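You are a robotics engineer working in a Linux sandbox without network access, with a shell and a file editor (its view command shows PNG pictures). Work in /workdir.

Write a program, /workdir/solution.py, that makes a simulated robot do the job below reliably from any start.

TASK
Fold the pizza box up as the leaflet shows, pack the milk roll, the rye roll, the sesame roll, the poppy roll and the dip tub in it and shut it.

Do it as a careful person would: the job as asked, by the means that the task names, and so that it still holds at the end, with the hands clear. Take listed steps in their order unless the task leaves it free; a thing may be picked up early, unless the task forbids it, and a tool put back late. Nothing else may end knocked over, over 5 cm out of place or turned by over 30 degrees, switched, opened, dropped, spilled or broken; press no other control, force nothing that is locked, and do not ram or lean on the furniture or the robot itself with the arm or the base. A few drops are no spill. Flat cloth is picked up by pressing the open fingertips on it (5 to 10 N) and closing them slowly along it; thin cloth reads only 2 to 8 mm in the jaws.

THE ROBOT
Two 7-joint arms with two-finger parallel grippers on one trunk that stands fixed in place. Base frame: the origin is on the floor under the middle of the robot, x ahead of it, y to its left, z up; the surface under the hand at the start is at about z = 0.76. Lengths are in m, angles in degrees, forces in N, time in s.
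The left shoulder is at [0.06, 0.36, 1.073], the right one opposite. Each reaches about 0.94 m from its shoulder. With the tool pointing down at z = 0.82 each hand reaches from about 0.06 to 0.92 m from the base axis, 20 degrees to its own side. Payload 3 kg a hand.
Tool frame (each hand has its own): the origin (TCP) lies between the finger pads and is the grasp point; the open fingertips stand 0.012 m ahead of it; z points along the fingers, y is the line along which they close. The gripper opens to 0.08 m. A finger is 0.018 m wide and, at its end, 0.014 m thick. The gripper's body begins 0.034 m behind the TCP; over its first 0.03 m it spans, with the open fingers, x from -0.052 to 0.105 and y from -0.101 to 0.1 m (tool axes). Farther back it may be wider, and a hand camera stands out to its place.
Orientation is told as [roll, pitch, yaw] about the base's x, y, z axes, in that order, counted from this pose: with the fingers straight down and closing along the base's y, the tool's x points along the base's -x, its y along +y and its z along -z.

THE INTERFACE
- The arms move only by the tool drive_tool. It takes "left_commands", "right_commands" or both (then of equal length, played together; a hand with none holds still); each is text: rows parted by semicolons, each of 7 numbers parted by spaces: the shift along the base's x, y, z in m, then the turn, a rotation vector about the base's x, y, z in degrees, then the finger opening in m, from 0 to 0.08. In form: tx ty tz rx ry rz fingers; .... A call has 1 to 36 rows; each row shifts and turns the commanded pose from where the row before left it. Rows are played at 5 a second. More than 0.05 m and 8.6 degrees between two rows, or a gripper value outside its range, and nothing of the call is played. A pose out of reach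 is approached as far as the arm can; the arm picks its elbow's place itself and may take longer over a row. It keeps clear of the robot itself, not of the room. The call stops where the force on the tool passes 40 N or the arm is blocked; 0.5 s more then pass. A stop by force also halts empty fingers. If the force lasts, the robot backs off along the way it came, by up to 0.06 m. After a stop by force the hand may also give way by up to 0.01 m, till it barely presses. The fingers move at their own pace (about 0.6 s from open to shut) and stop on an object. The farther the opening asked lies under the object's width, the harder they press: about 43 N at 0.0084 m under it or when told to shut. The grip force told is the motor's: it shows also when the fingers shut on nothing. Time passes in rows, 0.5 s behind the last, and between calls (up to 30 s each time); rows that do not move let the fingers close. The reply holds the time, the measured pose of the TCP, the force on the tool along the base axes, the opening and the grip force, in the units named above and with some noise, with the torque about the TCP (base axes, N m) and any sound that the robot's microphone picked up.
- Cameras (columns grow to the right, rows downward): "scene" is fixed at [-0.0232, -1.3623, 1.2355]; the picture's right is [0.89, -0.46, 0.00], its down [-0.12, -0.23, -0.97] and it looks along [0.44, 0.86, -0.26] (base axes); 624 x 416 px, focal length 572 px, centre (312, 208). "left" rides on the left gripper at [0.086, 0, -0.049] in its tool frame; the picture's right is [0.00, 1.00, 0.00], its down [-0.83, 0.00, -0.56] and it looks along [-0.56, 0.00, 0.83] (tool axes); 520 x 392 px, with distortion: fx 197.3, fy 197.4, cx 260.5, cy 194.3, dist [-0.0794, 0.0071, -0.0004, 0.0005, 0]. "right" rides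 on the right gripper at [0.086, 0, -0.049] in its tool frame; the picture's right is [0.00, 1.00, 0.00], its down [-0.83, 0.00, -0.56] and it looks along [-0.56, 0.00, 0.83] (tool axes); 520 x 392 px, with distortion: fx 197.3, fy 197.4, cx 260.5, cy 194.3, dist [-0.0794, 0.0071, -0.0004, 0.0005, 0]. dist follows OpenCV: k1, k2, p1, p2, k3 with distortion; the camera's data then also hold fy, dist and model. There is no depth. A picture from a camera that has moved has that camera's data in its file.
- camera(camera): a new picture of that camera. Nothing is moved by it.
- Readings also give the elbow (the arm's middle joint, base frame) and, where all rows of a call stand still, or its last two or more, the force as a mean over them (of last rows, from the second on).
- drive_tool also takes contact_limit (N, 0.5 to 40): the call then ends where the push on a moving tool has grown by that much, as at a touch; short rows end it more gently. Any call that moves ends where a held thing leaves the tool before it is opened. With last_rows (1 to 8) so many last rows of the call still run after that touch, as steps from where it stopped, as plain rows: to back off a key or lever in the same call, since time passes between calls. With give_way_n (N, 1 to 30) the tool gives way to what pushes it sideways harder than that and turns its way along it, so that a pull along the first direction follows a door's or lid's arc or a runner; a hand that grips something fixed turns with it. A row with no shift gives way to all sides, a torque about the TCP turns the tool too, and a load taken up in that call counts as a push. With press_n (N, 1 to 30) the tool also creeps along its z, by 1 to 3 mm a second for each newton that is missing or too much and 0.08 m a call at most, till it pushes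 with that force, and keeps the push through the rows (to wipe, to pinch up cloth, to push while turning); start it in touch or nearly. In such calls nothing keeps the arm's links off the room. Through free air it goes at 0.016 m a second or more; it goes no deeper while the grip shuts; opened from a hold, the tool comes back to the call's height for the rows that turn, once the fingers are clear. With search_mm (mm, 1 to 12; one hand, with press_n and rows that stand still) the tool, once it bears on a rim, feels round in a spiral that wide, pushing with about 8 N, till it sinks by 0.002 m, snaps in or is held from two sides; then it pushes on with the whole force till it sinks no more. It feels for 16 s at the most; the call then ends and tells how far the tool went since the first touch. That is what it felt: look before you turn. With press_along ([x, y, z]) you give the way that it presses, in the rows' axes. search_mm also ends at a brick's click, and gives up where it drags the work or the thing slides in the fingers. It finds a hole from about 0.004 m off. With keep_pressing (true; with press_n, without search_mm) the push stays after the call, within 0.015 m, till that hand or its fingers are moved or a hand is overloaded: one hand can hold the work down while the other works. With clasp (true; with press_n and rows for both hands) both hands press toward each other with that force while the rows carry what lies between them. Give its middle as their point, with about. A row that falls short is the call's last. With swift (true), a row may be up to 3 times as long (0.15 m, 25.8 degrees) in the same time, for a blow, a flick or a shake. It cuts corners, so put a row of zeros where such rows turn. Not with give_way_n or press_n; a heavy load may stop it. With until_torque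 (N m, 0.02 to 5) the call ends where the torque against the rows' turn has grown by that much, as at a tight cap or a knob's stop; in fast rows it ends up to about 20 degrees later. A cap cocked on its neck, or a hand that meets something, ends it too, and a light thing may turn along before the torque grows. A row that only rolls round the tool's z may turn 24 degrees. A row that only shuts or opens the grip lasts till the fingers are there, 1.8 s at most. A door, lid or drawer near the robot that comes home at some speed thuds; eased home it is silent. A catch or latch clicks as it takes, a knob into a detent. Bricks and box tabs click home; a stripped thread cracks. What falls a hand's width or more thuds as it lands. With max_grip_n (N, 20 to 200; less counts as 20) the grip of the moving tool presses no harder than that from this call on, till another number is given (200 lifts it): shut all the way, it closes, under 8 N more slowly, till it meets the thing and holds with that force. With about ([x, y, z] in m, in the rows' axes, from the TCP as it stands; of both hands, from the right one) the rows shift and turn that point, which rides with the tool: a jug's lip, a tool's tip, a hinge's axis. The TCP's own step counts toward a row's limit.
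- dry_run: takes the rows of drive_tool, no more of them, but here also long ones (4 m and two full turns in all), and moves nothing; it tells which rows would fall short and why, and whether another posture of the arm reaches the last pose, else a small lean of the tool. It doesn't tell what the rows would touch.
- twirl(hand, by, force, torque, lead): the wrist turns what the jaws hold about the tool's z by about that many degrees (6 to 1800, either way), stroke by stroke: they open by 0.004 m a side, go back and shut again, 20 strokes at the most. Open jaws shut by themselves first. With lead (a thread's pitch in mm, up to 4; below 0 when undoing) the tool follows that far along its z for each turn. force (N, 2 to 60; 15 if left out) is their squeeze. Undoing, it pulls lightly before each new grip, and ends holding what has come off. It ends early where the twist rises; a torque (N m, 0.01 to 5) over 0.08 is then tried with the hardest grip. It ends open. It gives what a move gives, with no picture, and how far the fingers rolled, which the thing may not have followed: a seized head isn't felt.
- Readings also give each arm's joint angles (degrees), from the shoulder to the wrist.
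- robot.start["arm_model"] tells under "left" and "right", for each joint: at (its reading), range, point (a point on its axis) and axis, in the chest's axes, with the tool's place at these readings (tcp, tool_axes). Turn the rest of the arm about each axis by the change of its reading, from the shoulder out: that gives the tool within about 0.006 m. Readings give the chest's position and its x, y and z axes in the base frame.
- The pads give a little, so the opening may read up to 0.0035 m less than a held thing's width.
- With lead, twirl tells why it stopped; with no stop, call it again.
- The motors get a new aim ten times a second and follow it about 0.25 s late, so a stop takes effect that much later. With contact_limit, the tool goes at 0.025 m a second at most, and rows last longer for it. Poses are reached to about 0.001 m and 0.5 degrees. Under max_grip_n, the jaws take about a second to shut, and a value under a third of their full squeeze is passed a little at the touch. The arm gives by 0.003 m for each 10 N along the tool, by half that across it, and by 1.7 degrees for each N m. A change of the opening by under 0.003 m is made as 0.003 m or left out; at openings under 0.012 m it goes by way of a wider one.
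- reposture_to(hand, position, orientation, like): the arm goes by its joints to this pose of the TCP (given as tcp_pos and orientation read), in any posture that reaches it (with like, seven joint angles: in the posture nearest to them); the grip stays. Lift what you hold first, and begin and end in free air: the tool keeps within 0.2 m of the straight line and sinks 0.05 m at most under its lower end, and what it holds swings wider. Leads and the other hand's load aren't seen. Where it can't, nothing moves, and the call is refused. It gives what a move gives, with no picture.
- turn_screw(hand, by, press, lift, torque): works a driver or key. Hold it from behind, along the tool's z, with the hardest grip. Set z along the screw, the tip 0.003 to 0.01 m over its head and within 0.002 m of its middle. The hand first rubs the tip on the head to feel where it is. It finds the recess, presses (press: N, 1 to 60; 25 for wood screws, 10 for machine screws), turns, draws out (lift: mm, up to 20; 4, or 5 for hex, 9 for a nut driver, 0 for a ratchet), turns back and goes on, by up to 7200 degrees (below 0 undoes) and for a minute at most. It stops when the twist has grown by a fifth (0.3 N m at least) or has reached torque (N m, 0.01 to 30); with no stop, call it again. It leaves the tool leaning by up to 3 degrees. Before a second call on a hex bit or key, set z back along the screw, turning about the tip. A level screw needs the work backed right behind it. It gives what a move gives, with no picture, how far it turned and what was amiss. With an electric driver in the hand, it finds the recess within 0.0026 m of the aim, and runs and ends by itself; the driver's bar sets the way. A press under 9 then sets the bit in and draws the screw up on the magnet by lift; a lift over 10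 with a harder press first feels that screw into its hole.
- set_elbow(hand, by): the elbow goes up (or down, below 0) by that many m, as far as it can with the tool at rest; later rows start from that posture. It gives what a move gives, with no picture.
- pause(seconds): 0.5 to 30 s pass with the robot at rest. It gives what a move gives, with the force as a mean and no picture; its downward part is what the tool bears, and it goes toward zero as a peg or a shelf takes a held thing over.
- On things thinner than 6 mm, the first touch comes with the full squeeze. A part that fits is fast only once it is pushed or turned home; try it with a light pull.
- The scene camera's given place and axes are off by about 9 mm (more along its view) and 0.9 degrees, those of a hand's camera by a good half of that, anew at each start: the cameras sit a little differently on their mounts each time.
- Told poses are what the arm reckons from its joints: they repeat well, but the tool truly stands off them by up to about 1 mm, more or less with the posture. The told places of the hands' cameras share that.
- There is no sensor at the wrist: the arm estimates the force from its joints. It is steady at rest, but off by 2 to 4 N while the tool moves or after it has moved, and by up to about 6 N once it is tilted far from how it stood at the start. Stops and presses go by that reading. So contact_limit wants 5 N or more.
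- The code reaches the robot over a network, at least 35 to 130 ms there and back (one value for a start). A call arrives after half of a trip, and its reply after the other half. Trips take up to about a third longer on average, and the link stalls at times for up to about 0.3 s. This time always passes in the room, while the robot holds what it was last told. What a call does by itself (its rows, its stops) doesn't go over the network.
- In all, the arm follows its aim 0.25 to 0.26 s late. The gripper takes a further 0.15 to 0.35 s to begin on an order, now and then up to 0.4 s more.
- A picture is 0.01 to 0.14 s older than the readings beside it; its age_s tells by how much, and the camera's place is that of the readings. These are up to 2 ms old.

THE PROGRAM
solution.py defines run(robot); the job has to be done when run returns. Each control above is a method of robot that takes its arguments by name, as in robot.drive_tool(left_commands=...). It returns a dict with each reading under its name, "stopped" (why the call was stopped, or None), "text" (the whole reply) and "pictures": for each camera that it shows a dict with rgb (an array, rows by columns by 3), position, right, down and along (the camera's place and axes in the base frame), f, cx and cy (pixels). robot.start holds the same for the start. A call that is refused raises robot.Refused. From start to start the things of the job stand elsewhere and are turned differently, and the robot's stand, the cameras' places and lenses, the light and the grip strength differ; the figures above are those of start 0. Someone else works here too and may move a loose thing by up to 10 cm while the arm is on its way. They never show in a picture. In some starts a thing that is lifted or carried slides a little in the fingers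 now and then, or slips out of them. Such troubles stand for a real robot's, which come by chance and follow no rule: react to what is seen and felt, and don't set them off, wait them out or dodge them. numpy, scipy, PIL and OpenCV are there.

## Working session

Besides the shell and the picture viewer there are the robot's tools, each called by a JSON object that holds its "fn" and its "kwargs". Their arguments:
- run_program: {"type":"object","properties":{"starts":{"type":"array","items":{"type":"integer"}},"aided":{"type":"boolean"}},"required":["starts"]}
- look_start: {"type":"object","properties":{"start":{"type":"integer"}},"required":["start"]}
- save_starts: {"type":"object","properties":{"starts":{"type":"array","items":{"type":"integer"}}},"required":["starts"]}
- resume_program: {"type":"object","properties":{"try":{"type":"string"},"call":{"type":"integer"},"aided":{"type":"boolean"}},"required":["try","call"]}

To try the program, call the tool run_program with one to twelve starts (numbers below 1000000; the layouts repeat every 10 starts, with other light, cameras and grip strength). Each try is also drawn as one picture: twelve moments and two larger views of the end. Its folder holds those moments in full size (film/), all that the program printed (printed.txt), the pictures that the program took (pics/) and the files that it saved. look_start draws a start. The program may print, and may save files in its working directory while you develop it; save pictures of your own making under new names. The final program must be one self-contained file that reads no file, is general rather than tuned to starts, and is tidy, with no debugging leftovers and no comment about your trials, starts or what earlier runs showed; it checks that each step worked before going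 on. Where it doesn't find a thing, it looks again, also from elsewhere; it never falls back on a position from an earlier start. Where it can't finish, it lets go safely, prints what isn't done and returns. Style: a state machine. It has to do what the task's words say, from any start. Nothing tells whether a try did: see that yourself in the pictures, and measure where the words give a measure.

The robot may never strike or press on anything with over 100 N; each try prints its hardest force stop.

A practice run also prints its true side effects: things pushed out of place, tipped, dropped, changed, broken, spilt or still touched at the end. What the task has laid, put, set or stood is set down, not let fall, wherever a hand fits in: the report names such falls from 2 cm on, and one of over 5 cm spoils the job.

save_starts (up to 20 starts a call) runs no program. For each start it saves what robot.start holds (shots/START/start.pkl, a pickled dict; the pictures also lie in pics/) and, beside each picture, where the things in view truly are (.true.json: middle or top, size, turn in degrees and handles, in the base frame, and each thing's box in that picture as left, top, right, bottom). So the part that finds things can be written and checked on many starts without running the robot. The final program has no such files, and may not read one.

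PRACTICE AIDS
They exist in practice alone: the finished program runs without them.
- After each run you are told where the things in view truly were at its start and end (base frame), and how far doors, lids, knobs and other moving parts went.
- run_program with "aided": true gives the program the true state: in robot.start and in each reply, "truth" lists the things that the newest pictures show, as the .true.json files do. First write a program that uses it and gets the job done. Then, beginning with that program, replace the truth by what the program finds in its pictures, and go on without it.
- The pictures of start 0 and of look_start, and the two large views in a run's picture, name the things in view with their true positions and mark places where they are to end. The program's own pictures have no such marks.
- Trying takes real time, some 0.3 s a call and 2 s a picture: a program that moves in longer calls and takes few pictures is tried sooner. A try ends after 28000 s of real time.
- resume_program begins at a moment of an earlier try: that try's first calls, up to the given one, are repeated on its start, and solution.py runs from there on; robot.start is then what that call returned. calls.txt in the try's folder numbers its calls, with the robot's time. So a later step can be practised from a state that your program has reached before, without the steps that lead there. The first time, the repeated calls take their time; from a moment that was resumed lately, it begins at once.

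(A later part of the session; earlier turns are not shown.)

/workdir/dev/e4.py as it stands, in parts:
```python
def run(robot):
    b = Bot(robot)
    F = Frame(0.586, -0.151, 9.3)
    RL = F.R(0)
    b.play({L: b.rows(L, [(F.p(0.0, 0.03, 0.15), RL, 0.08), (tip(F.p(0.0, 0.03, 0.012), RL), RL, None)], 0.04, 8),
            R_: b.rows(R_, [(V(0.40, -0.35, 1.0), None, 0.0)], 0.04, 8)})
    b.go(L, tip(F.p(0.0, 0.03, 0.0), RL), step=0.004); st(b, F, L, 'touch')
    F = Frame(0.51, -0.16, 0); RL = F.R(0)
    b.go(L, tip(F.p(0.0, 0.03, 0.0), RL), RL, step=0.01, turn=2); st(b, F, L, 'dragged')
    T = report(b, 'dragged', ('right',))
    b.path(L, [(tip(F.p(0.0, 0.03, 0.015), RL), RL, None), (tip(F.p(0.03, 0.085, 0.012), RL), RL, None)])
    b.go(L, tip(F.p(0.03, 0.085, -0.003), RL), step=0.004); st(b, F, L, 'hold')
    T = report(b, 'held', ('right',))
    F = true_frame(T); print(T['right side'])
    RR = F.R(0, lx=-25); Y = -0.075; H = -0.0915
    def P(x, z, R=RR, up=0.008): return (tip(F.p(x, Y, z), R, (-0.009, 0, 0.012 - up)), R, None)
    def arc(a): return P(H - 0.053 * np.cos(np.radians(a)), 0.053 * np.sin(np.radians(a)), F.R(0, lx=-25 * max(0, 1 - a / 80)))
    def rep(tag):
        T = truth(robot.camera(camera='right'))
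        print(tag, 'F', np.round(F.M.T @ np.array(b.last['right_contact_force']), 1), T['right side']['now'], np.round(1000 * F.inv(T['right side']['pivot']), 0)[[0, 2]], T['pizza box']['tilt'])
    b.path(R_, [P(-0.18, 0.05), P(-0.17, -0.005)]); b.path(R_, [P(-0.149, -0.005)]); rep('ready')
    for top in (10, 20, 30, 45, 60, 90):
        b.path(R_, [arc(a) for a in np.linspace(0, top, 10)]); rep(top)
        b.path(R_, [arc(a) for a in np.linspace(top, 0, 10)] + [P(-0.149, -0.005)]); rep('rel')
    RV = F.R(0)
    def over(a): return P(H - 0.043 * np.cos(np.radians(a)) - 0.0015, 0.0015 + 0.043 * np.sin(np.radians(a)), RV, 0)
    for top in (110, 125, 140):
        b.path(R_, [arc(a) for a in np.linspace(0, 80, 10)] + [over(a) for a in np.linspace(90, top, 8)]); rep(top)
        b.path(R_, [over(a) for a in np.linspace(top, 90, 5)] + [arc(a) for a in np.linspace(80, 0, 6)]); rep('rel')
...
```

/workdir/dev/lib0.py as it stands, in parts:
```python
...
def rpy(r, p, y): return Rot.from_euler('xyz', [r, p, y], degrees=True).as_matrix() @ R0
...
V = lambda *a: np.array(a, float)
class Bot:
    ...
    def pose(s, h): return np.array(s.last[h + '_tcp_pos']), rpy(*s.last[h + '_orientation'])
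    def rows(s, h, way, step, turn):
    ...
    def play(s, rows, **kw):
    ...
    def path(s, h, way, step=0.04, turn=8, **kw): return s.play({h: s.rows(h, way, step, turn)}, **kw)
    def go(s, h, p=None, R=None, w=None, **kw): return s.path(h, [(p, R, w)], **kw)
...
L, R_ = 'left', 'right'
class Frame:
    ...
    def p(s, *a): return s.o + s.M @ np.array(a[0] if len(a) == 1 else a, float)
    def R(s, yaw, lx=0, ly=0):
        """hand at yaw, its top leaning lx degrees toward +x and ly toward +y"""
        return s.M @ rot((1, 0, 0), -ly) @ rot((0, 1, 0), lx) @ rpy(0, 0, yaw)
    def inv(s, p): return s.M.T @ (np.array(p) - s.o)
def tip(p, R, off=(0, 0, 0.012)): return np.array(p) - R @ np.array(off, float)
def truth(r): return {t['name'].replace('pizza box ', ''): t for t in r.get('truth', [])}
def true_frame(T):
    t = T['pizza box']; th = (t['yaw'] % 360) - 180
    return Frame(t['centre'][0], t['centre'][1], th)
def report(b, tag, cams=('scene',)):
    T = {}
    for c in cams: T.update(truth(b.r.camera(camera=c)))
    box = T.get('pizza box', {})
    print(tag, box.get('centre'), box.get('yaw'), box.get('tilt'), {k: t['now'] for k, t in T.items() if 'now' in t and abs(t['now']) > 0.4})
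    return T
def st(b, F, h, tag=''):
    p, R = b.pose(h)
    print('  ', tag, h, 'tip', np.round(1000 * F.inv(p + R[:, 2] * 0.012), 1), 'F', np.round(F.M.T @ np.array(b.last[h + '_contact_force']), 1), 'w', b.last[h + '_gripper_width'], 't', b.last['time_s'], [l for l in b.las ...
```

{"fn": "run_program", "kwargs": {"starts": [7], "aided": true}}

```text
start 7: the program ran to its end; ended at 101 s after 54 calls; force stops 11, the hardest at 59 N; side effects: none; picture: runs/012_start7/film.png
truly, at the start (base frame, m): pizza box middle [0.586, -0.151, 0.761], turned -171.0 degrees; milk roll middle [0.487, 0.222, 0.782], turned -90.0 degrees; pizza box inside top [0.586, -0.153, 0.763], turned -171.0 degrees; rye roll middle [0.487, 0.138, 0.781], turned -65.0 degrees; sesame roll middle [0.573, 0.222, 0.781], turned -40.0 degrees; poppy roll middle [0.573, 0.138, 0.781], turned -15.0 degrees; dip tub middle [0.667, 0.129, 0.773], turned -85.0 degrees; pizza box right side middle [0.47, -0.171, 0.761], turned to 0.0 degrees (shut 90.0, open 0.0); pizza box right back ear middle [0.49, -0.291, 0.761], turned to 0.0 degrees (shut 90.0, open 0.0); pizza box back wall middle [0.606, -0.273, 0.761], turned to -0.0 degrees (shut 90.0, open 0.0); bread board middle [0.53, 0.18, 0.764], turned -90.0 degrees; pizza box right front ear middle [0.45, -0.05, 0.761], turned to -0.0 degrees (shut 90.0, open 0.0); pizza box front wall middle [0.566, -0.03, 0.761], turned to -0.0 degrees (shut 90.0, open 0.0); pizza box left side middle [0.703, -0.132, 0.761], turned to 0.0 degrees (shut 90.0, open 0.0); pizza box wall top middle [0.561, 0.0, 0.761], turned to -0.0 degrees (shut 90.0, open 0.0); pizza box left back ear middle [0.723, -0.253, 0.761], turned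 to 0.0 degrees (shut 90.0, open 0.0)
truly, at the end (base frame, m): pizza box middle [0.557, -0.156, 0.761], turned -169.0 degrees; milk roll middle [0.487, 0.222, 0.782], turned -90.0 degrees; pizza box inside top [0.557, -0.158, 0.763], turned -169.0 degrees; rye roll middle [0.487, 0.138, 0.781], turned -65.0 degrees; sesame roll middle [0.573, 0.222, 0.781], turned -40.0 degrees; poppy roll middle [0.573, 0.138, 0.781], turned -15.0 degrees; dip tub middle [0.667, 0.129, 0.773], turned -85.0 degrees; pizza box front wall middle [0.534, -0.035, 0.761], turned to 0.0 degrees (shut 90.0, open 0.0); pizza box wall top middle [0.528, -0.006, 0.762], turned to 0.1 degrees (shut 90.0, open 0.0); pizza box inner wall middle [0.523, 0.023, 0.762], turned to 0.0 degrees (shut 90.0, open 0.0); pizza box right back ear middle [0.464, -0.299, 0.762], turned to 0.2 degrees (shut 90.0, open 0.0); pizza box right front ear middle [0.418, -0.058, 0.762], turned to 0.0 degrees (shut 90.0, open 0.0); pizza box left front ear middle [0.65, -0.014, 0.762], turned to 0.0 degrees (shut 90.0, open 0.0); pizza box right side middle [0.441, -0.178, 0.762], turned to 0.1 degrees (shut 90.0, open 0.0); pizza box left side middle [0.673, -0.134, 0.762], turned to 0.1 degrees (shut 90.0, open 0.0); pizza box back wall middle [0.58, -0.277, 0.761], turned to -0.0 degrees (shut 90.0, open 0.0)
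truly, parts that move: pizza box right side turns from 90 (shut) to 0 (open) degrees: 0 at the start, 0 to 0.1 on the way, 0.1 at the end; pizza box right back ear turns from 90 (shut) to 0 (open) degrees: 0 at the start, 0 to 0.2 on the way, 0.2 at the end; pizza box back wall turns from 90 (shut) to 0 (open) degrees: -0 at the start, -0 to -0 on the way, -0 at the end; pizza box right front ear turns from 90 (shut) to 0 (open) degrees: -0 at the start, -0 to -0 on the way, 0 at the end; pizza box front wall turns from 90 (shut) to 0 (open) degrees: -0 at the start, -0 to -0 on the way, 0 at the end; pizza box left side turns from 90 (shut) to 0 (open) degrees: 0 at the start, 0 to 0.1 on the way, 0.1 at the end; pizza box wall top turns from 90 (shut) to 0 (open) degrees: -0 at the start, -0 to 0.1 on the way, 0.1 at the end; pizza box left back ear turns from 90 (shut) to 0 (open) degrees: 0 at the start, 0 to 0 on the way, 0 at the end
84.5  3.2] F [-5.1  2.8 14.4] w 0.0799 t 10.0 []
held [0.555, -0.156, 0.761] -169.0 0 {}
{'name': 'pizza box right side', 'centre': [0.439, -0.178, 0.762], 'moves': 'turns', 'axis': [-0.19, 0.98, 0.0], 'pivot': [0.465, -0.173, 0.761], 'now': 0.1, 'shut_open': [90.0, 0.0]}
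STOPPED stopped in row 8 (right hand): the force on the tool passed its limit at 49 N (the readings are from after the
STOPPED stopped in row 1 (right hand): the force on the tool passed its limit at 52 N (the readings are from after the
ready F [-4.2  4.9  5.7] 0.1 [-92.   2.] 0
STOPPED stopped in row 2 (right hand): the force on the tool passed its limit at 40 N (the readings are from after the
10 F [-1.1  4.3  4.8] 0.1 [-92.   1.] 0
STOPPED stopped in row 2 (right hand): the force on the tool passed its limit at 40 N (the readings are from after the
rel F [0.8 2.9 3.2] 0.1 [-92.   1.] 0
STOPPED stopped in row 2 (right hand): the force on the tool passed its limit at 40 N (the readings are from after the
20 F [-3.1  4.9  5.1] 0.1 [-91.   1.] 0
STOPPED stopped in row 2 (right hand): the force on the tool passed its limit at 40 N (the readings are from after the
rel F [-1.5  1.5  0.7] 0.1 [-91.   2.] 0
STOPPED stopped in row 2 (right hand): the force on the tool passed its limit at 49 N (the readings are from after the
30 F [0.6 2.7 3.1] 0.1 [-91.   1.] 0
STOPPED stopped in row 7 (right hand): the force on the tool passed its limit at 40 N (the readings are from after the
rel F [0.9 1.  0.1] 0.1 [-91.   1.] 0
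45 F [-2.   0.3 -2.5] 0.1 [-91.   1.] 0
STOPPED stopped in row 9 (right hand): the force on the tool passed its limit at 40 N (the readings are from after the
rel F [-0.5  0.2  0.9] 0.1 [-91.   1.] 0
60 F [-1.1 -0.5 -2.1] 0.1 [-91.   1.] 0
STOPPED stopped in row 9 (right hand): the force on the tool passed its limit at 59 N (the readings are from after the
rel F [ 0.   2.1 -0.1] 0.1 [-91.   1.] 0
STOPPED stopped in row 2 (right hand): the force on the tool passed its limit at 41 N (the readings are from after the
90 F [-0.7  1.7 -0.8] 0.1 [-91.   1.] 0
rel F [-0.8  2.2 -1.7] 0.1 [-90.   2.] 0
110 F [-0.2  1.9 -2.1] 0.1 [-90.   1.] 0
rel F [1.2 2.2 0.5] 0.1 [-90.   1.] 0
rel+5 F [1.2 2.2 0.5] 0.1 [-90.   1.] 0
125 F [-0.9  0.4  0. ] 0.1 [-90.   1.] 0
rel F [0.1 2.1 1.1] 0.1 [-90.   1.] 0
rel+5 F [0.1 2.1 1.1] 0.1 [-90.   1.] 0
140 F [-1.8  0.7  0.6] 0.1 [-90.   1.] 0
rel F [1.6 1.5 1. ] 0.1 [-90.   1.] 0
rel+5 F [1.6 1.5 1. ] 0.1 [-90.   1.] 0
rel+35 F [1.6 1.5 1. ] 0.1 [-90.   1.] 0
```

```bash
cd /workdir; head -5 runs/012_start7/printed.txt
```

```text
   touch left tip [-0.2 30.   3.5] F [-1.6  1.9  7.8] w 0.0799 t 5.1 []
   dragged left tip [ 0.6 29.5  3.6] F [2.9 1.6 7.3] w 0.0799 t 7.3 []
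dragged [0.555, -0.155, 0.761] -169.0 0 {}
   hold left tip [29.9 84.5  3.2] F [-5.1  2.8 14.4] w 0.0799 t 10.0 []
held [0.555, -0.156, 0.761] -169.0 0 {}
```

```bash
cd /workdir/dev
python3 - <<'EOF'
s=open('e4.py').read()
i=s.index("    RL = F.R(0)\n"); j=s.index("    RR = F.R(0, lx=-25)")
s=s[:i]+'''    RR = F.R(0)
    b.path(R_, [(F.p(0.165, -0.07, 0.1), RR, 0.08), (tip(F.p(0.165, -0.07, 0.01), RR), RR, None)])
    b.go(R_, tip(F.p(0.165, -0.07, 0.0008), RR), step=0.003)
    F = Frame(0.51, -0.16, 0); RR = F.R(0); RL = RR
    b.go(R_, tip(F.p(0.1535, -0.07, 0.0008), RR), RR, step=0.006, turn=1); st(b, F, R_, 'pushed')
    b.path(R_, [(F.p(0.16, -0.07, 0.1), RR, 0.0), (F.p(-0.1, -0.1, 0.15), RR, 0.0)])
    T = report(b, 'pushed', ('right',))
    F = true_frame(T); RL = F.R(0)
    if F.o[0] > 0.52: return
    b.path(L, [(F.p(0.03, 0.085, 0.1), RL, None), (tip(F.p(0.03, 0.085, 0.012), RL), RL, None)])
    b.go(L, tip(F.p(0.03, 0.085, -0.003), RL), step=0.003); st(b, F, L, 'hold')
'''+s[j:]
s=s.replace("b.path(R_, [P(-0.18, 0.05), P(-0.17, -0.005)]); b.path(R_, [P(-0.149, -0.005)]); rep('ready')","b.path(R_, [P(-0.18, 0.05), P(-0.17, -0.005)]); b.path(R_, [P(-0.149, -0.005)], step=0.005); rep('ready')\n    if b.last['stopped']: return")
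open('e4.py','w').write(s)
EOF
cat lib0.py e4.py > ../solution.py
```

```text
(no output)
```

{"fn": "run_program", "kwargs": {"starts": [7], "aided": true}}

```text
start 7: the program ran to its end; ended at 127 s after 54 calls; force stops 0; side effects: roll box is still touched; roll box front is still touched; picture: runs/013_start7/film.png
truly, at the start (base frame, m): pizza box middle [0.586, -0.151, 0.761], turned -171.0 degrees; milk roll middle [0.487, 0.222, 0.782], turned -90.0 degrees; pizza box inside top [0.586, -0.153, 0.763], turned -171.0 degrees; rye roll middle [0.487, 0.138, 0.781], turned -65.0 degrees; sesame roll middle [0.573, 0.222, 0.781], turned -40.0 degrees; poppy roll middle [0.573, 0.138, 0.781], turned -15.0 degrees; dip tub middle [0.667, 0.129, 0.773], turned -85.0 degrees; pizza box right side middle [0.47, -0.171, 0.761], turned to 0.0 degrees (shut 90.0, open 0.0); pizza box right back ear middle [0.49, -0.291, 0.761], turned to 0.0 degrees (shut 90.0, open 0.0); pizza box back wall middle [0.606, -0.273, 0.761], turned to -0.0 degrees (shut 90.0, open 0.0); bread board middle [0.53, 0.18, 0.764], turned -90.0 degrees; pizza box right front ear middle [0.45, -0.05, 0.761], turned to -0.0 degrees (shut 90.0, open 0.0); pizza box front wall middle [0.566, -0.03, 0.761], turned to -0.0 degrees (shut 90.0, open 0.0); pizza box left side middle [0.703, -0.132, 0.761], turned to 0.0 degrees (shut 90.0, open 0.0); pizza box wall top middle [0.561, 0.0, 0.761], turned to -0.0 degrees (shut 90.0, open 0.0); pizza box left back ear middle [0.723, -0.253, 0.761], turned to 0.0 degrees (shut 90.0, open 0.0)
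truly, at the end (base frame, m): pizza box middle [0.51, -0.16, 0.761], turned -178.0 degrees; milk roll middle [0.487, 0.222, 0.782], turned -90.0 degrees; pizza box inside top [0.511, -0.162, 0.763], turned -178.0 degrees; rye roll middle [0.487, 0.138, 0.781], turned -65.0 degrees; sesame roll middle [0.573, 0.222, 0.781], turned -40.0 degrees; poppy roll middle [0.573, 0.138, 0.781], turned -15.0 degrees; dip tub middle [0.667, 0.129, 0.773], turned -85.0 degrees; pizza box front wall middle [0.506, -0.037, 0.761], turned to -0.0 degrees (shut 90.0, open 0.0); pizza box right back ear middle [0.397, -0.287, 0.762], turned to 0.8 degrees (shut 90.0, open 0.0); pizza box wall top middle [0.505, -0.007, 0.762], turned to 0.9 degrees (shut 90.0, open 0.0); pizza box right side middle [0.392, -0.164, 0.762], turned to 0.5 degrees (shut 90.0, open 0.0); pizza box left front ear middle [0.624, -0.033, 0.762], turned to 0.3 degrees (shut 90.0, open 0.0); pizza box inner wall middle [0.504, 0.022, 0.762], turned to -0.0 degrees (shut 90.0, open 0.0); pizza box left side middle [0.629, -0.156, 0.762], turned to 0.9 degrees (shut 90.0, open 0.0); pizza box right front ear middle [0.388, -0.042, 0.762], turned to 0.1 degrees (shut 90.0, open 0.0); pizza box back wall middle [0.515, -0.283, 0.761], turned to 0.0 degrees (shut 90.0, open 0.0)
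truly, parts that move: pizza box right side turns from 90 (shut) to 0 (open) degrees: 0 at the start, 0 to 3.4 on the way, 0.5 at the end; pizza box right back ear turns from 90 (shut) to 0 (open) degrees: 0 at the start, 0 to 0.9 on the way, 0.8 at the end; pizza box back wall turns from 90 (shut) to 0 (open) degrees: -0 at the start, -0 to -0 on the way, 0 at the end; pizza box right front ear turns from 90 (shut) to 0 (open) degrees: -0 at the start, -0 to 0.1 on the way, 0.1 at the end; pizza box front wall turns from 90 (shut) to 0 (open) degrees: -0 at the start, -0 to -0 on the way, -0 at the end; pizza box left side turns from 90 (shut) to 0 (open) degrees: 0 at the start, 0 to 1 on the way, 0.9 at the end; pizza box wall top turns from 90 (shut) to 0 (open) degrees: -0 at the start, -0 to 0.9 on the way, 0.9 at the end; pizza box left back ear turns from 90 (shut) to 0 (open) degrees: 0 at the start, 0 to 0.8 on the way, 0.8 at the end
   pushed right tip [153.  -69.8   0.8] F [ 1.8  0.7 -1.5] w 0.0799 t 8.7 []
pushed [0.508, -0.158, 0.762] -179.0 0 {'left back ear': 0.8}
   hold left tip [30.9 85.4  3.5] F [-1.5  3.1 13.5] w 0.0799 t 16.4 []
ready F [-1.   1.2 -0.9] 0.0 [-91.   1.] 0
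10 F [-0.8  1.1 -1. ] 3.3 [-90.   1.] 0
rel F [2.1 0.8 0.9] 0.9 [-90.   1.] 0
20 F [-1.1  0.  -2.4] 1.1 [-89.   1.] 0
rel F [0.4 1.1 0.2] 1.2 [-90.   1.] 0
30 F [-0.5  1.3 -0.7] 0.4 [-89.   1.] 0
rel F [ 0.5 -0.8  1.2] 1.4 [-89.   1.] 0
45 F [-1.5 -1.4 -1.6] 1.4 [-89.   1.] 0
rel F [1.  0.4 0.9] 1.2 [-90.   1.] 0
60 F [ 0.4 -0.1 -0.6] 0.2 [-89.   1.] 0
rel F [1.1 0.2 1.8] 1.3 [-89.   1.] 0
90 F [-1.   0.3 -0.7] 1.0 [-89.   1.] 0
rel F [1.2 1.2 0.9] 0.1 [-89.   1.] 0
110 F [-1.2  1.1  0.3] 0.5 [-89.   1.] 0
rel F [ 1.7 -0.3  0.3] 0.5 [-89.   1.] 0
rel+5 F [ 1.7 -0.3  0.3] 0.5 [-89.   1.] 0
125 F [-1.5  0.4 -0.4] 0.5 [-89.   1.] 0
rel F [1.  0.6 0.4] 0.5 [-89.   1.] 0
rel+5 F [1.  0.6 0.4] 0.5 [-89.   1.] 0
140 F [-1.1  0.2  1. ] 0.5 [-89.   1.] 0
rel F [-0.6 -0.7  0.4] 0.5 [-89.   1.] 0
rel+5 F [-0.6 -0.7  0.4] 0.5 [-89.   1.] 0
rel+35 F [-0.6 -0.7  0.4] 0.5 [-89.   1.] 0
```

```bash
cd /workdir/dev && cat ../runs/013_start7/calls.txt | head -12 && cat > e4.py <<'EOF'

def run(robot):
    b = Bot(robot)
    b.last = robot.pause(seconds=0.5)
    F = Frame(0.508, -0.158, 1); RL = F.R(0)
    b.cmd[L] = (tip(F.p(0.03, 0.085, -0.003), RL), RL)
    b.go(L, tip(F.p(0.03, 0.085, -0.007), RL), step=0.002); st(b, F, L, 'hold')
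    RR = F.R(0, lx=-45); Y = -0.075; H = -0.0915
    def P(x, z, R=RR, up=0.016): return (tip(F.p(x, Y, z), R, (-0.009, 0, 0.012 - up)), R, None)
    def arc(a): return P(H - 0.053 * np.cos(np.radians(a)), 0.053 * np.sin(np.radians(a)), F.R(0, lx=-45 * min(1, max(0, (85 - a) / 60))))
    def rep(tag):
        T = truth(robot.camera(camera='scene'))
        print(tag, 'F', np.round(F.M.T @ np.array(b.last['right_contact_force']), 1), 'FL', b.last['left_contact_force'], T['right side']['now'], np.round(1000 * F.inv(T['right side']['pivot']), 0)[[0, 2]], T['pizza box']['tilt'])
    b.path(R_, [P(-0.18, 0.05), P(-0.17, -0.005)]); b.path(R_, [P(-0.149, -0.005)], step=0.005); rep('ready')
    if b.last['stopped']: return
    for top in (10, 20, 30, 45, 60, 80):
        b.path(R_, [arc(a) for a in np.linspace(0, top, 10)]); rep(top)
        b.path(R_, [arc(a) for a in np.linspace(top, 0, 10)] + [P(-0.149, -0.005)]); rep('rel')
    RV = F.R(0)
    def over(a): return P(H - 0.043 * np.cos(np.radians(a)) - 0.0015, 0.0015 + 0.043 * np.sin(np.radians(a)), RV, 0)
    for top in (95, 110, 125, 140):
        b.path(R_, [arc(a) for a in np.linspace(0, 80, 10)] + [over(a) for a in np.linspace(90, top, 8)]); rep(top)
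        b.path(R_, [over(a) for a in np.linspace(top, 90, 5)] + [arc(a) for a in np.linspace(80, 0, 6)]); rep('rel')
    robot.pause(seconds=30); rep('rel+30')
EOF
cat lib0.py e4.py > ../solution.py
```

```text
1 3.1 s drive_tool
2 4.5 s drive_tool
3 8.7 s drive_tool
4 11.3 s drive_tool
5 11.4 s camera
6 14.7 s drive_tool
7 16.4 s drive_tool
8 20.2 s drive_tool
9 21.8 s drive_tool
10 21.9 s camera
11 24.6 s drive_tool
12 24.6 s camera
```

{"fn": "resume_program", "kwargs": {"try": "runs/013_start7", "call": 7, "aided": true}}

```text
start 7: the program ran to its end; ended at 120 s after 47 calls; force stops 0; side effects: roll box is still touched; roll box front is still touched; picture: runs/014_start7/film.png
truly, at the start (base frame, m): pizza box middle [0.586, -0.151, 0.761], turned -171.0 degrees; milk roll middle [0.487, 0.222, 0.782], turned -90.0 degrees; pizza box inside top [0.586, -0.153, 0.763], turned -171.0 degrees; rye roll middle [0.487, 0.138, 0.781], turned -65.0 degrees; sesame roll middle [0.573, 0.222, 0.781], turned -40.0 degrees; poppy roll middle [0.573, 0.138, 0.781], turned -15.0 degrees; dip tub middle [0.667, 0.129, 0.773], turned -85.0 degrees; pizza box right side middle [0.47, -0.171, 0.761], turned to 0.0 degrees (shut 90.0, open 0.0); pizza box right back ear middle [0.49, -0.291, 0.761], turned to 0.0 degrees (shut 90.0, open 0.0); pizza box back wall middle [0.606, -0.273, 0.761], turned to -0.0 degrees (shut 90.0, open 0.0); bread board middle [0.53, 0.18, 0.764], turned -90.0 degrees; pizza box right front ear middle [0.45, -0.05, 0.761], turned to -0.0 degrees (shut 90.0, open 0.0); pizza box front wall middle [0.566, -0.03, 0.761], turned to -0.0 degrees (shut 90.0, open 0.0); pizza box left side middle [0.703,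 -0.132, 0.761], turned to 0.0 degrees (shut 90.0, open 0.0); pizza box wall top middle [0.561, 0.0, 0.761], turned to -0.0 degrees (shut 90.0, open 0.0); pizza box left back ear middle [0.723, -0.253, 0.761], turned to 0.0 degrees (shut 90.0, open 0.0)
truly, at the end (base frame, m): pizza box middle [0.514, -0.16, 0.761], turned -177.0 degrees; milk roll middle [0.487, 0.222, 0.782], turned -90.0 degrees; pizza box inside top [0.515, -0.162, 0.763], turned -177.0 degrees; rye roll middle [0.487, 0.138, 0.781], turned -65.0 degrees; sesame roll middle [0.573, 0.222, 0.781], turned -40.0 degrees; poppy roll middle [0.573, 0.138, 0.781], turned -15.0 degrees; dip tub middle [0.667, 0.129, 0.773], turned -85.0 degrees; pizza box front wall middle [0.508, -0.037, 0.761], turned to -0.0 degrees (shut 90.0, open 0.0); pizza box wall top middle [0.506, -0.007, 0.761], turned to 0.2 degrees (shut 90.0, open 0.0); pizza box right back ear middle [0.405, -0.289, 0.772], turned to 0.0 degrees (shut 90.0, open 0.0); pizza box right side middle [0.398, -0.166, 0.772], turned to 22.4 degrees (shut 90.0, open 0.0); pizza box left front ear middle [0.626, -0.031, 0.762], turned to 0.5 degrees (shut 90.0, open 0.0); pizza box inner wall middle [0.505, 0.022, 0.762], turned to -0.0 degrees (shut 90.0, open 0.0); pizza box left side middle [0.632, -0.154, 0.762], turned to 0.0 degrees (shut 90.0, open 0.0); pizza box right front ear middle [0.392, -0.044, 0.772], turned to -0.0 degrees (shut 90.0, open 0.0); pizza box back wall middle [0.521, -0.283, 0.761], turned to 0.0 degrees (shut 90.0, open 0.0)
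truly, parts that move: pizza box right side turns from 90 (shut) to 0 (open) degrees: 0 at the start, 0 to 49.2 on the way, 22.4 at the end; pizza box right back ear turns from 90 (shut) to 0 (open) degrees: 0 at the start, 0 to 0 on the way, 0 at the end; pizza box back wall turns from 90 (shut) to 0 (open) degrees: -0 at the start, -0.9 to -0 on the way, 0 at the end; pizza box right front ear turns from 90 (shut) to 0 (open) degrees: -0 at the start, -0 to -0 on the way, -0 at the end; pizza box front wall turns from 90 (shut) to 0 (open) degrees: -0 at the start, -0 to 0.5 on the way, -0 at the end; pizza box left side turns from 90 (shut) to 0 (open) degrees: 0 at the start, 0 to 0 on the way, 0 at the end; pizza box wall top turns from 90 (shut) to 0 (open) degrees: -0 at the start, -0 to 0.2 on the way, 0.2 at the end; pizza box left back ear turns from 90 (shut) to 0 (open) degrees: 0 at the start, 0 to 0.8 on the way, 0.8 at the end
   hold left tip [31.3 85.4  3.1] F [-4.9  6.6 22.2] w 0.0799 t 18.7 []
ready F [-1.4  1.6 -0.3] FL [-4.5, 5.3, 21.9] 0.0 [-91.   1.] 0
10 F [-0.1  1.3 -4.5] FL [-3.6, 4.6, 21.2] 7.4 [-90.   2.] 0
rel F [0.7 0.7 0.4] FL [-3.0, 4.2, 20.9] 1.3 [-90.   1.] 0
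20 F [-2.5 -2.1 -6.6] FL [-1.8, 3.6, 20.9] 14.8 [-89.   2.] 1
rel F [1.  2.1 2. ] FL [-1.1, 2.7, 19.9] 1.3 [-89.   1.] 0
30 F [-4.3 -3.3 -4.2] FL [0.1, 0.3, 20.4] 23.4 [-88.   2.] 0
rel F [0.9 0.2 0.6] FL [0.7, 0.3, 20.1] 8.1 [-88.   1.] 0
45 F [-7.6 -2.  -3. ] FL [2.3, 0.2, 19.7] 37.7 [-87.   2.] 0
rel F [ 2.4  0.9 -0.1] FL [2.0, 0.2, 19.3] 15.9 [-87.   1.] 0
60 F [-7.2  0.7 -1.5] FL [2.5, -1.0, 19.8] 49.2 [-85.   1.] 0
rel F [1.2 0.8 1.2] FL [2.5, -0.5, 19.2] 22.1 [-85.   1.] 0
80 F [-7.7  0.5 -1.7] FL [3.3, -1.1, 18.9] 46.5 [-84.   1.] 0
rel F [0.5 1.6 0.9] FL [3.0, -1.8, 18.5] 22.5 [-84.   1.] 0
95 F [-1.8  1.3 -1.1] FL [2.5, -0.9, 19.4] 22.5 [-85.   1.] 0
rel F [1.2 1.5 2.3] FL [2.4, -0.4, 19.3] 22.5 [-85.   1.] 0
110 F [-1.6 -0.2  0.1] FL [2.1, -0.8, 19.6] 22.5 [-85.   1.] 0
rel F [0.7 1.9 1.4] FL [2.1, -0.5, 19.8] 22.5 [-85.   1.] 0
125 F [-1.6  0.4  0.3] FL [1.5, -1.2, 19.7] 22.5 [-85.   1.] 0
rel F [0.7 1.1 1.5] FL [1.9, -0.5, 19.6] 22.5 [-85.   1.] 0
140 F [-1.7 -0.5  2. ] FL [2.5, -1.9, 18.3] 22.5 [-85.   1.] 0
rel F [-0.2  2.5  1. ] FL [1.3, -0.1, 19.6] 22.5 [-85.   1.] 0
rel+30 F [-0.2  2.5  1. ] FL [1.3, -0.1, 19.6] 22.4 [-85.   1.] 0
```

```bash
cd /workdir/dev
cat > e5.py <<'EOF'

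def fr(T):
    t = T['pizza box']; th = (t['yaw'] % 360) - 180
    ps = [(T[k]['pivot'], T[k]['axis']) for k in ('right back ear', 'left back ear') if k in T]
    return Frame(t['centre'][0], t['centre'][1], th)
def run(robot):
    b = Bot(robot)
    b.last = robot.pause(seconds=0.5)
    b.cmd = {h: b.pose(h) for h in b.cmd}
    b.go(L, b.pose(L)[0] + V(0, 0, 0.03), step=0.01)
    b.play({L: b.rows(L, [(V(0.5, 0.1, 1.0), None, None)], .04, 8), R_: b.rows(R_, [(V(0.4, -0.2, 0.92), rpy(0, 0, 0), 0.06), (None, rpy(0, 0, 90), 0.06)], .04, 8)})
    def rep(tag):
        T = truth(robot.camera(camera='scene'))
        print(tag, 'F', b.last['right_contact_force'], b.last['right_ft_torque'], b.last['right_gripper_width'], b.last['right_finger_force'], T['right side']['now'], T['right side']['pivot'], T['pizza box']['yaw'], T['pizza box']['tilt'])
        return fr(T), T['right side']['now']
    F, a0 = rep('start')
    def G(a, r=0.047, w=None): return (F.p(-0.0915 - r * np.cos(np.radians(a)), 0, 0.0015 + r * np.sin(np.radians(a))), F.R(90, lx=a - 90), w)
    for top in (70, 90, 110, 125):
        a = max(52, a0)
        b.path(R_, [G(a, 0.09, 0.06)]); b.path(R_, [G(a)], step=0.008)
        if b.last['stopped']: return
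        b.path(R_, [G(a, w=0.0)] * 2); rep('pinched')
        b.path(R_, [G(c) for c in np.linspace(a, top, 12)]); rep(top)
        a = max(52, top * 0.55)
        b.path(R_, [G(c) for c in np.linspace(top, a, 8)]); b.path(R_, [G(a, w=0.06)] * 2); b.path(R_, [G(a, 0.09)], step=0.01)
        F, a0 = rep('rel')
    print(b.last['text'])
EOF
cat lib0.py e5.py > ../solution.py
```

```text
(no output)
```

{"fn": "resume_program", "kwargs": {"try": "runs/014_start7", "call": 38, "aided": true}}

```text
start 7: the program ran to its end; ended at 124 s after 44 calls; force stops 0; side effects: none; picture: runs/015_start7/film.png
truly, at the start (base frame, m): pizza box middle [0.586, -0.151, 0.761], turned -171.0 degrees; milk roll middle [0.487, 0.222, 0.782], turned -90.0 degrees; pizza box inside top [0.586, -0.153, 0.763], turned -171.0 degrees; rye roll middle [0.487, 0.138, 0.781], turned -65.0 degrees; sesame roll middle [0.573, 0.222, 0.781], turned -40.0 degrees; poppy roll middle [0.573, 0.138, 0.781], turned -15.0 degrees; dip tub middle [0.667, 0.129, 0.773], turned -85.0 degrees; pizza box right side middle [0.47, -0.171, 0.761], turned to 0.0 degrees (shut 90.0, open 0.0); pizza box right back ear middle [0.49, -0.291, 0.761], turned to 0.0 degrees (shut 90.0, open 0.0); pizza box back wall middle [0.606, -0.273, 0.761], turned to -0.0 degrees (shut 90.0, open 0.0); bread board middle [0.53, 0.18, 0.764], turned -90.0 degrees; pizza box right front ear middle [0.45, -0.05, 0.761], turned to -0.0 degrees (shut 90.0, open 0.0); pizza box front wall middle [0.566, -0.03, 0.761], turned to -0.0 degrees (shut 90.0, open 0.0); pizza box left side middle [0.703, -0.132, 0.761], turned to 0.0 degrees (shut 90.0, open 0.0); pizza box wall top middle [0.561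, 0.0, 0.761], turned to -0.0 degrees (shut 90.0, open 0.0); pizza box left back ear middle [0.723, -0.253, 0.761], turned to 0.0 degrees (shut 90.0, open 0.0)
truly, at the end (base frame, m): pizza box middle [0.622, -0.159, 0.762], turned -179.0 degrees; pizza box inside top [0.622, -0.161, 0.763], turned -179.0 degrees; rye roll middle [0.487, 0.138, 0.781], turned -65.0 degrees; sesame roll middle [0.573, 0.222, 0.781], turned -40.0 degrees; poppy roll middle [0.573, 0.138, 0.781], turned -15.0 degrees; dip tub middle [0.667, 0.129, 0.773], turned -85.0 degrees; pizza box right side middle [0.506, -0.161, 0.772], turned to 22.1 degrees (shut 90.0, open 0.0); pizza box right back ear middle [0.508, -0.283, 0.772], turned to -0.0 degrees (shut 90.0, open 0.0); pizza box right front ear middle [0.504, -0.038, 0.772], turned to -0.0 degrees (shut 90.0, open 0.0); pizza box back wall middle [0.624, -0.282, 0.762], turned to -0.0 degrees (shut 90.0, open 0.0); pizza box front wall middle [0.62, -0.036, 0.762], turned to -0.1 degrees (shut 90.0, open 0.0); pizza box wall top middle [0.62, -0.006, 0.762], turned to 0.2 degrees (shut 90.0, open 0.0); bread board middle [0.53, 0.18, 0.764], turned -90.0 degrees; pizza box inner wall middle [0.619, 0.024, 0.762], turned to -0.0 degrees (shut 90.0, open 0.0); pizza box right lid wing middle [0.518, -0.405, 0.762], turned to 0.0 degrees (shut 90.0, open 0.0); pizza box left side middle [0.74, -0.157, 0.762], turned to 0.6 degrees (shut 90.0, open 0.0)
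truly, parts that move: pizza box right side turns from 90 (shut) to 0 (open) degrees: 0 at the start, 0 to 49.2 on the way, 22.1 at the end; pizza box right back ear turns from 90 (shut) to 0 (open) degrees: 0 at the start, 0 to 0 on the way, -0 at the end; pizza box back wall turns from 90 (shut) to 0 (open) degrees: -0 at the start, -0.9 to -0 on the way, -0 at the end; pizza box right front ear turns from 90 (shut) to 0 (open) degrees: -0 at the start, -0 to -0 on the way, -0 at the end; pizza box front wall turns from 90 (shut) to 0 (open) degrees: -0 at the start, -0.1 to 0.5 on the way, -0.1 at the end; pizza box left side turns from 90 (shut) to 0 (open) degrees: 0 at the start, 0 to 0.6 on the way, 0.6 at the end; pizza box wall top turns from 90 (shut) to 0 (open) degrees: -0 at the start, -0 to 0.2 on the way, 0.2 at the end; pizza box left back ear turns from 90 (shut) to 0 (open) degrees: 0 at the start, 0 to 0.7 on the way, 0.7 at the end
start F [-0.3, 0.0, -0.2] [-0.04, 0.13, 0.12] 0.0599 0.1 22.5 [0.422, -0.165, 0.761] -177.0 0
pinched F [-1.3, 0.8, 1.1] [-0.21, 0.15, 0.01] 0.0 29.8 22.6 [0.444, -0.164, 0.762] -177.0 0
70 F [0.3, 0.8, -1.0] [-0.2, 0.02, -0.08] 0.0 30.7 22.6 [0.444, -0.164, 0.762] -177.0 0
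rel F [1.4, 2.4, -2.3] [-0.33, 0.23, -0.14] 0.0603 0.0 22.6 [0.444, -0.164, 0.762] -177.0 0
pinched F [-0.3, 0.3, 2.2] [-0.24, 0.28, 0.15] 0.0 29.7 22.6 [0.464, -0.163, 0.762] -178.0 0
90 F [-1.4, -0.6, -0.6] [0.05, 0.06, 0.11] 0.0 29.1 22.6 [0.464, -0.163, 0.762] -178.0 0
rel F [1.3, 0.8, -1.2] [-0.31, 0.2, -0.01] 0.0599 0.0 22.6 [0.464, -0.163, 0.762] -178.0 0
pinched F [-0.3, 0.0, 1.7] [-0.17, 0.02, -0.01] 0.0026 41.7 35.8 [0.484, -0.163, 0.762] -179.0 0
STOPPED stopped in row 11 (right hand): the held thing left the tool; the commanded pose is now the measured one
110 F [-1.7, 0.1, 0.5] [0.02, -0.01, 0.15] 0.0 31.5 21.9 [0.51, -0.161, 0.762] -178.0 0
rel F [2.3, 0.2, -0.4] [-0.22, 0.36, -0.1] 0.0603 0.1 21.9 [0.51, -0.161, 0.762] -178.0 0
pinched F [-0.2, 0.7, 1.3] [-0.29, 0.17, -0.04] 0.0 30.0 22.1 [0.531, -0.16, 0.762] -179.0 0
125 F [-3.1, -0.6, 0.2] [0.26, -0.11, 0.3] 0.0 30.2 22.1 [0.531, -0.16, 0.762] -179.0 0
rel F [1.3, 0.6, -1.1] [-0.02, 0.17, -0.06] 0.0599 0.2 22.1 [0.531, -0.16, 0.762] -179.0 0
time_s: 123.5
left_tcp_pos: [0.4959, 0.1018, 0.9893]
left_orientation: [0.0, 0.0, 1.0]
left_contact_force: [0.0, 0.1, -0.4]
left_ft_torque: [0.1, 0.31, 0.01]
left_gripper_width: 0.0799
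left_finger_force: 0.1
left_joint angles: [12.7, -1.0, 17.9, 132.7, 0.4, 48.3, 31.4]
left_elbow: [0.1249, 0.3191, 1.39]
right_tcp_pos: [0.4773, -0.1625, 0.8451]
right_orientation: [-21.4, 0.1, 92.0]
right_contact_force: [1.3, 0.6, -1.1]
right_ft_torque: [-0.02, 0.17, -0.06]
right_gripper_width: 0.0599
right_finger_force: 0.2
right_joint angles: [-66.2, -49.6, 109.0, 145.6, 93.7, 28.6, -124.9]
right_elbow: [0.027, -0.0919, 1.257]
right joints allow a turn about the tool's z of: [240.0, -80.0]
chest position: [0.0001, 0.0001, 1.0731]
chest axes: [[1.0, 0.0, -0.0001], [0.0, 1.0, 0.0], [0.0001, 0.0, 1.0]]
```

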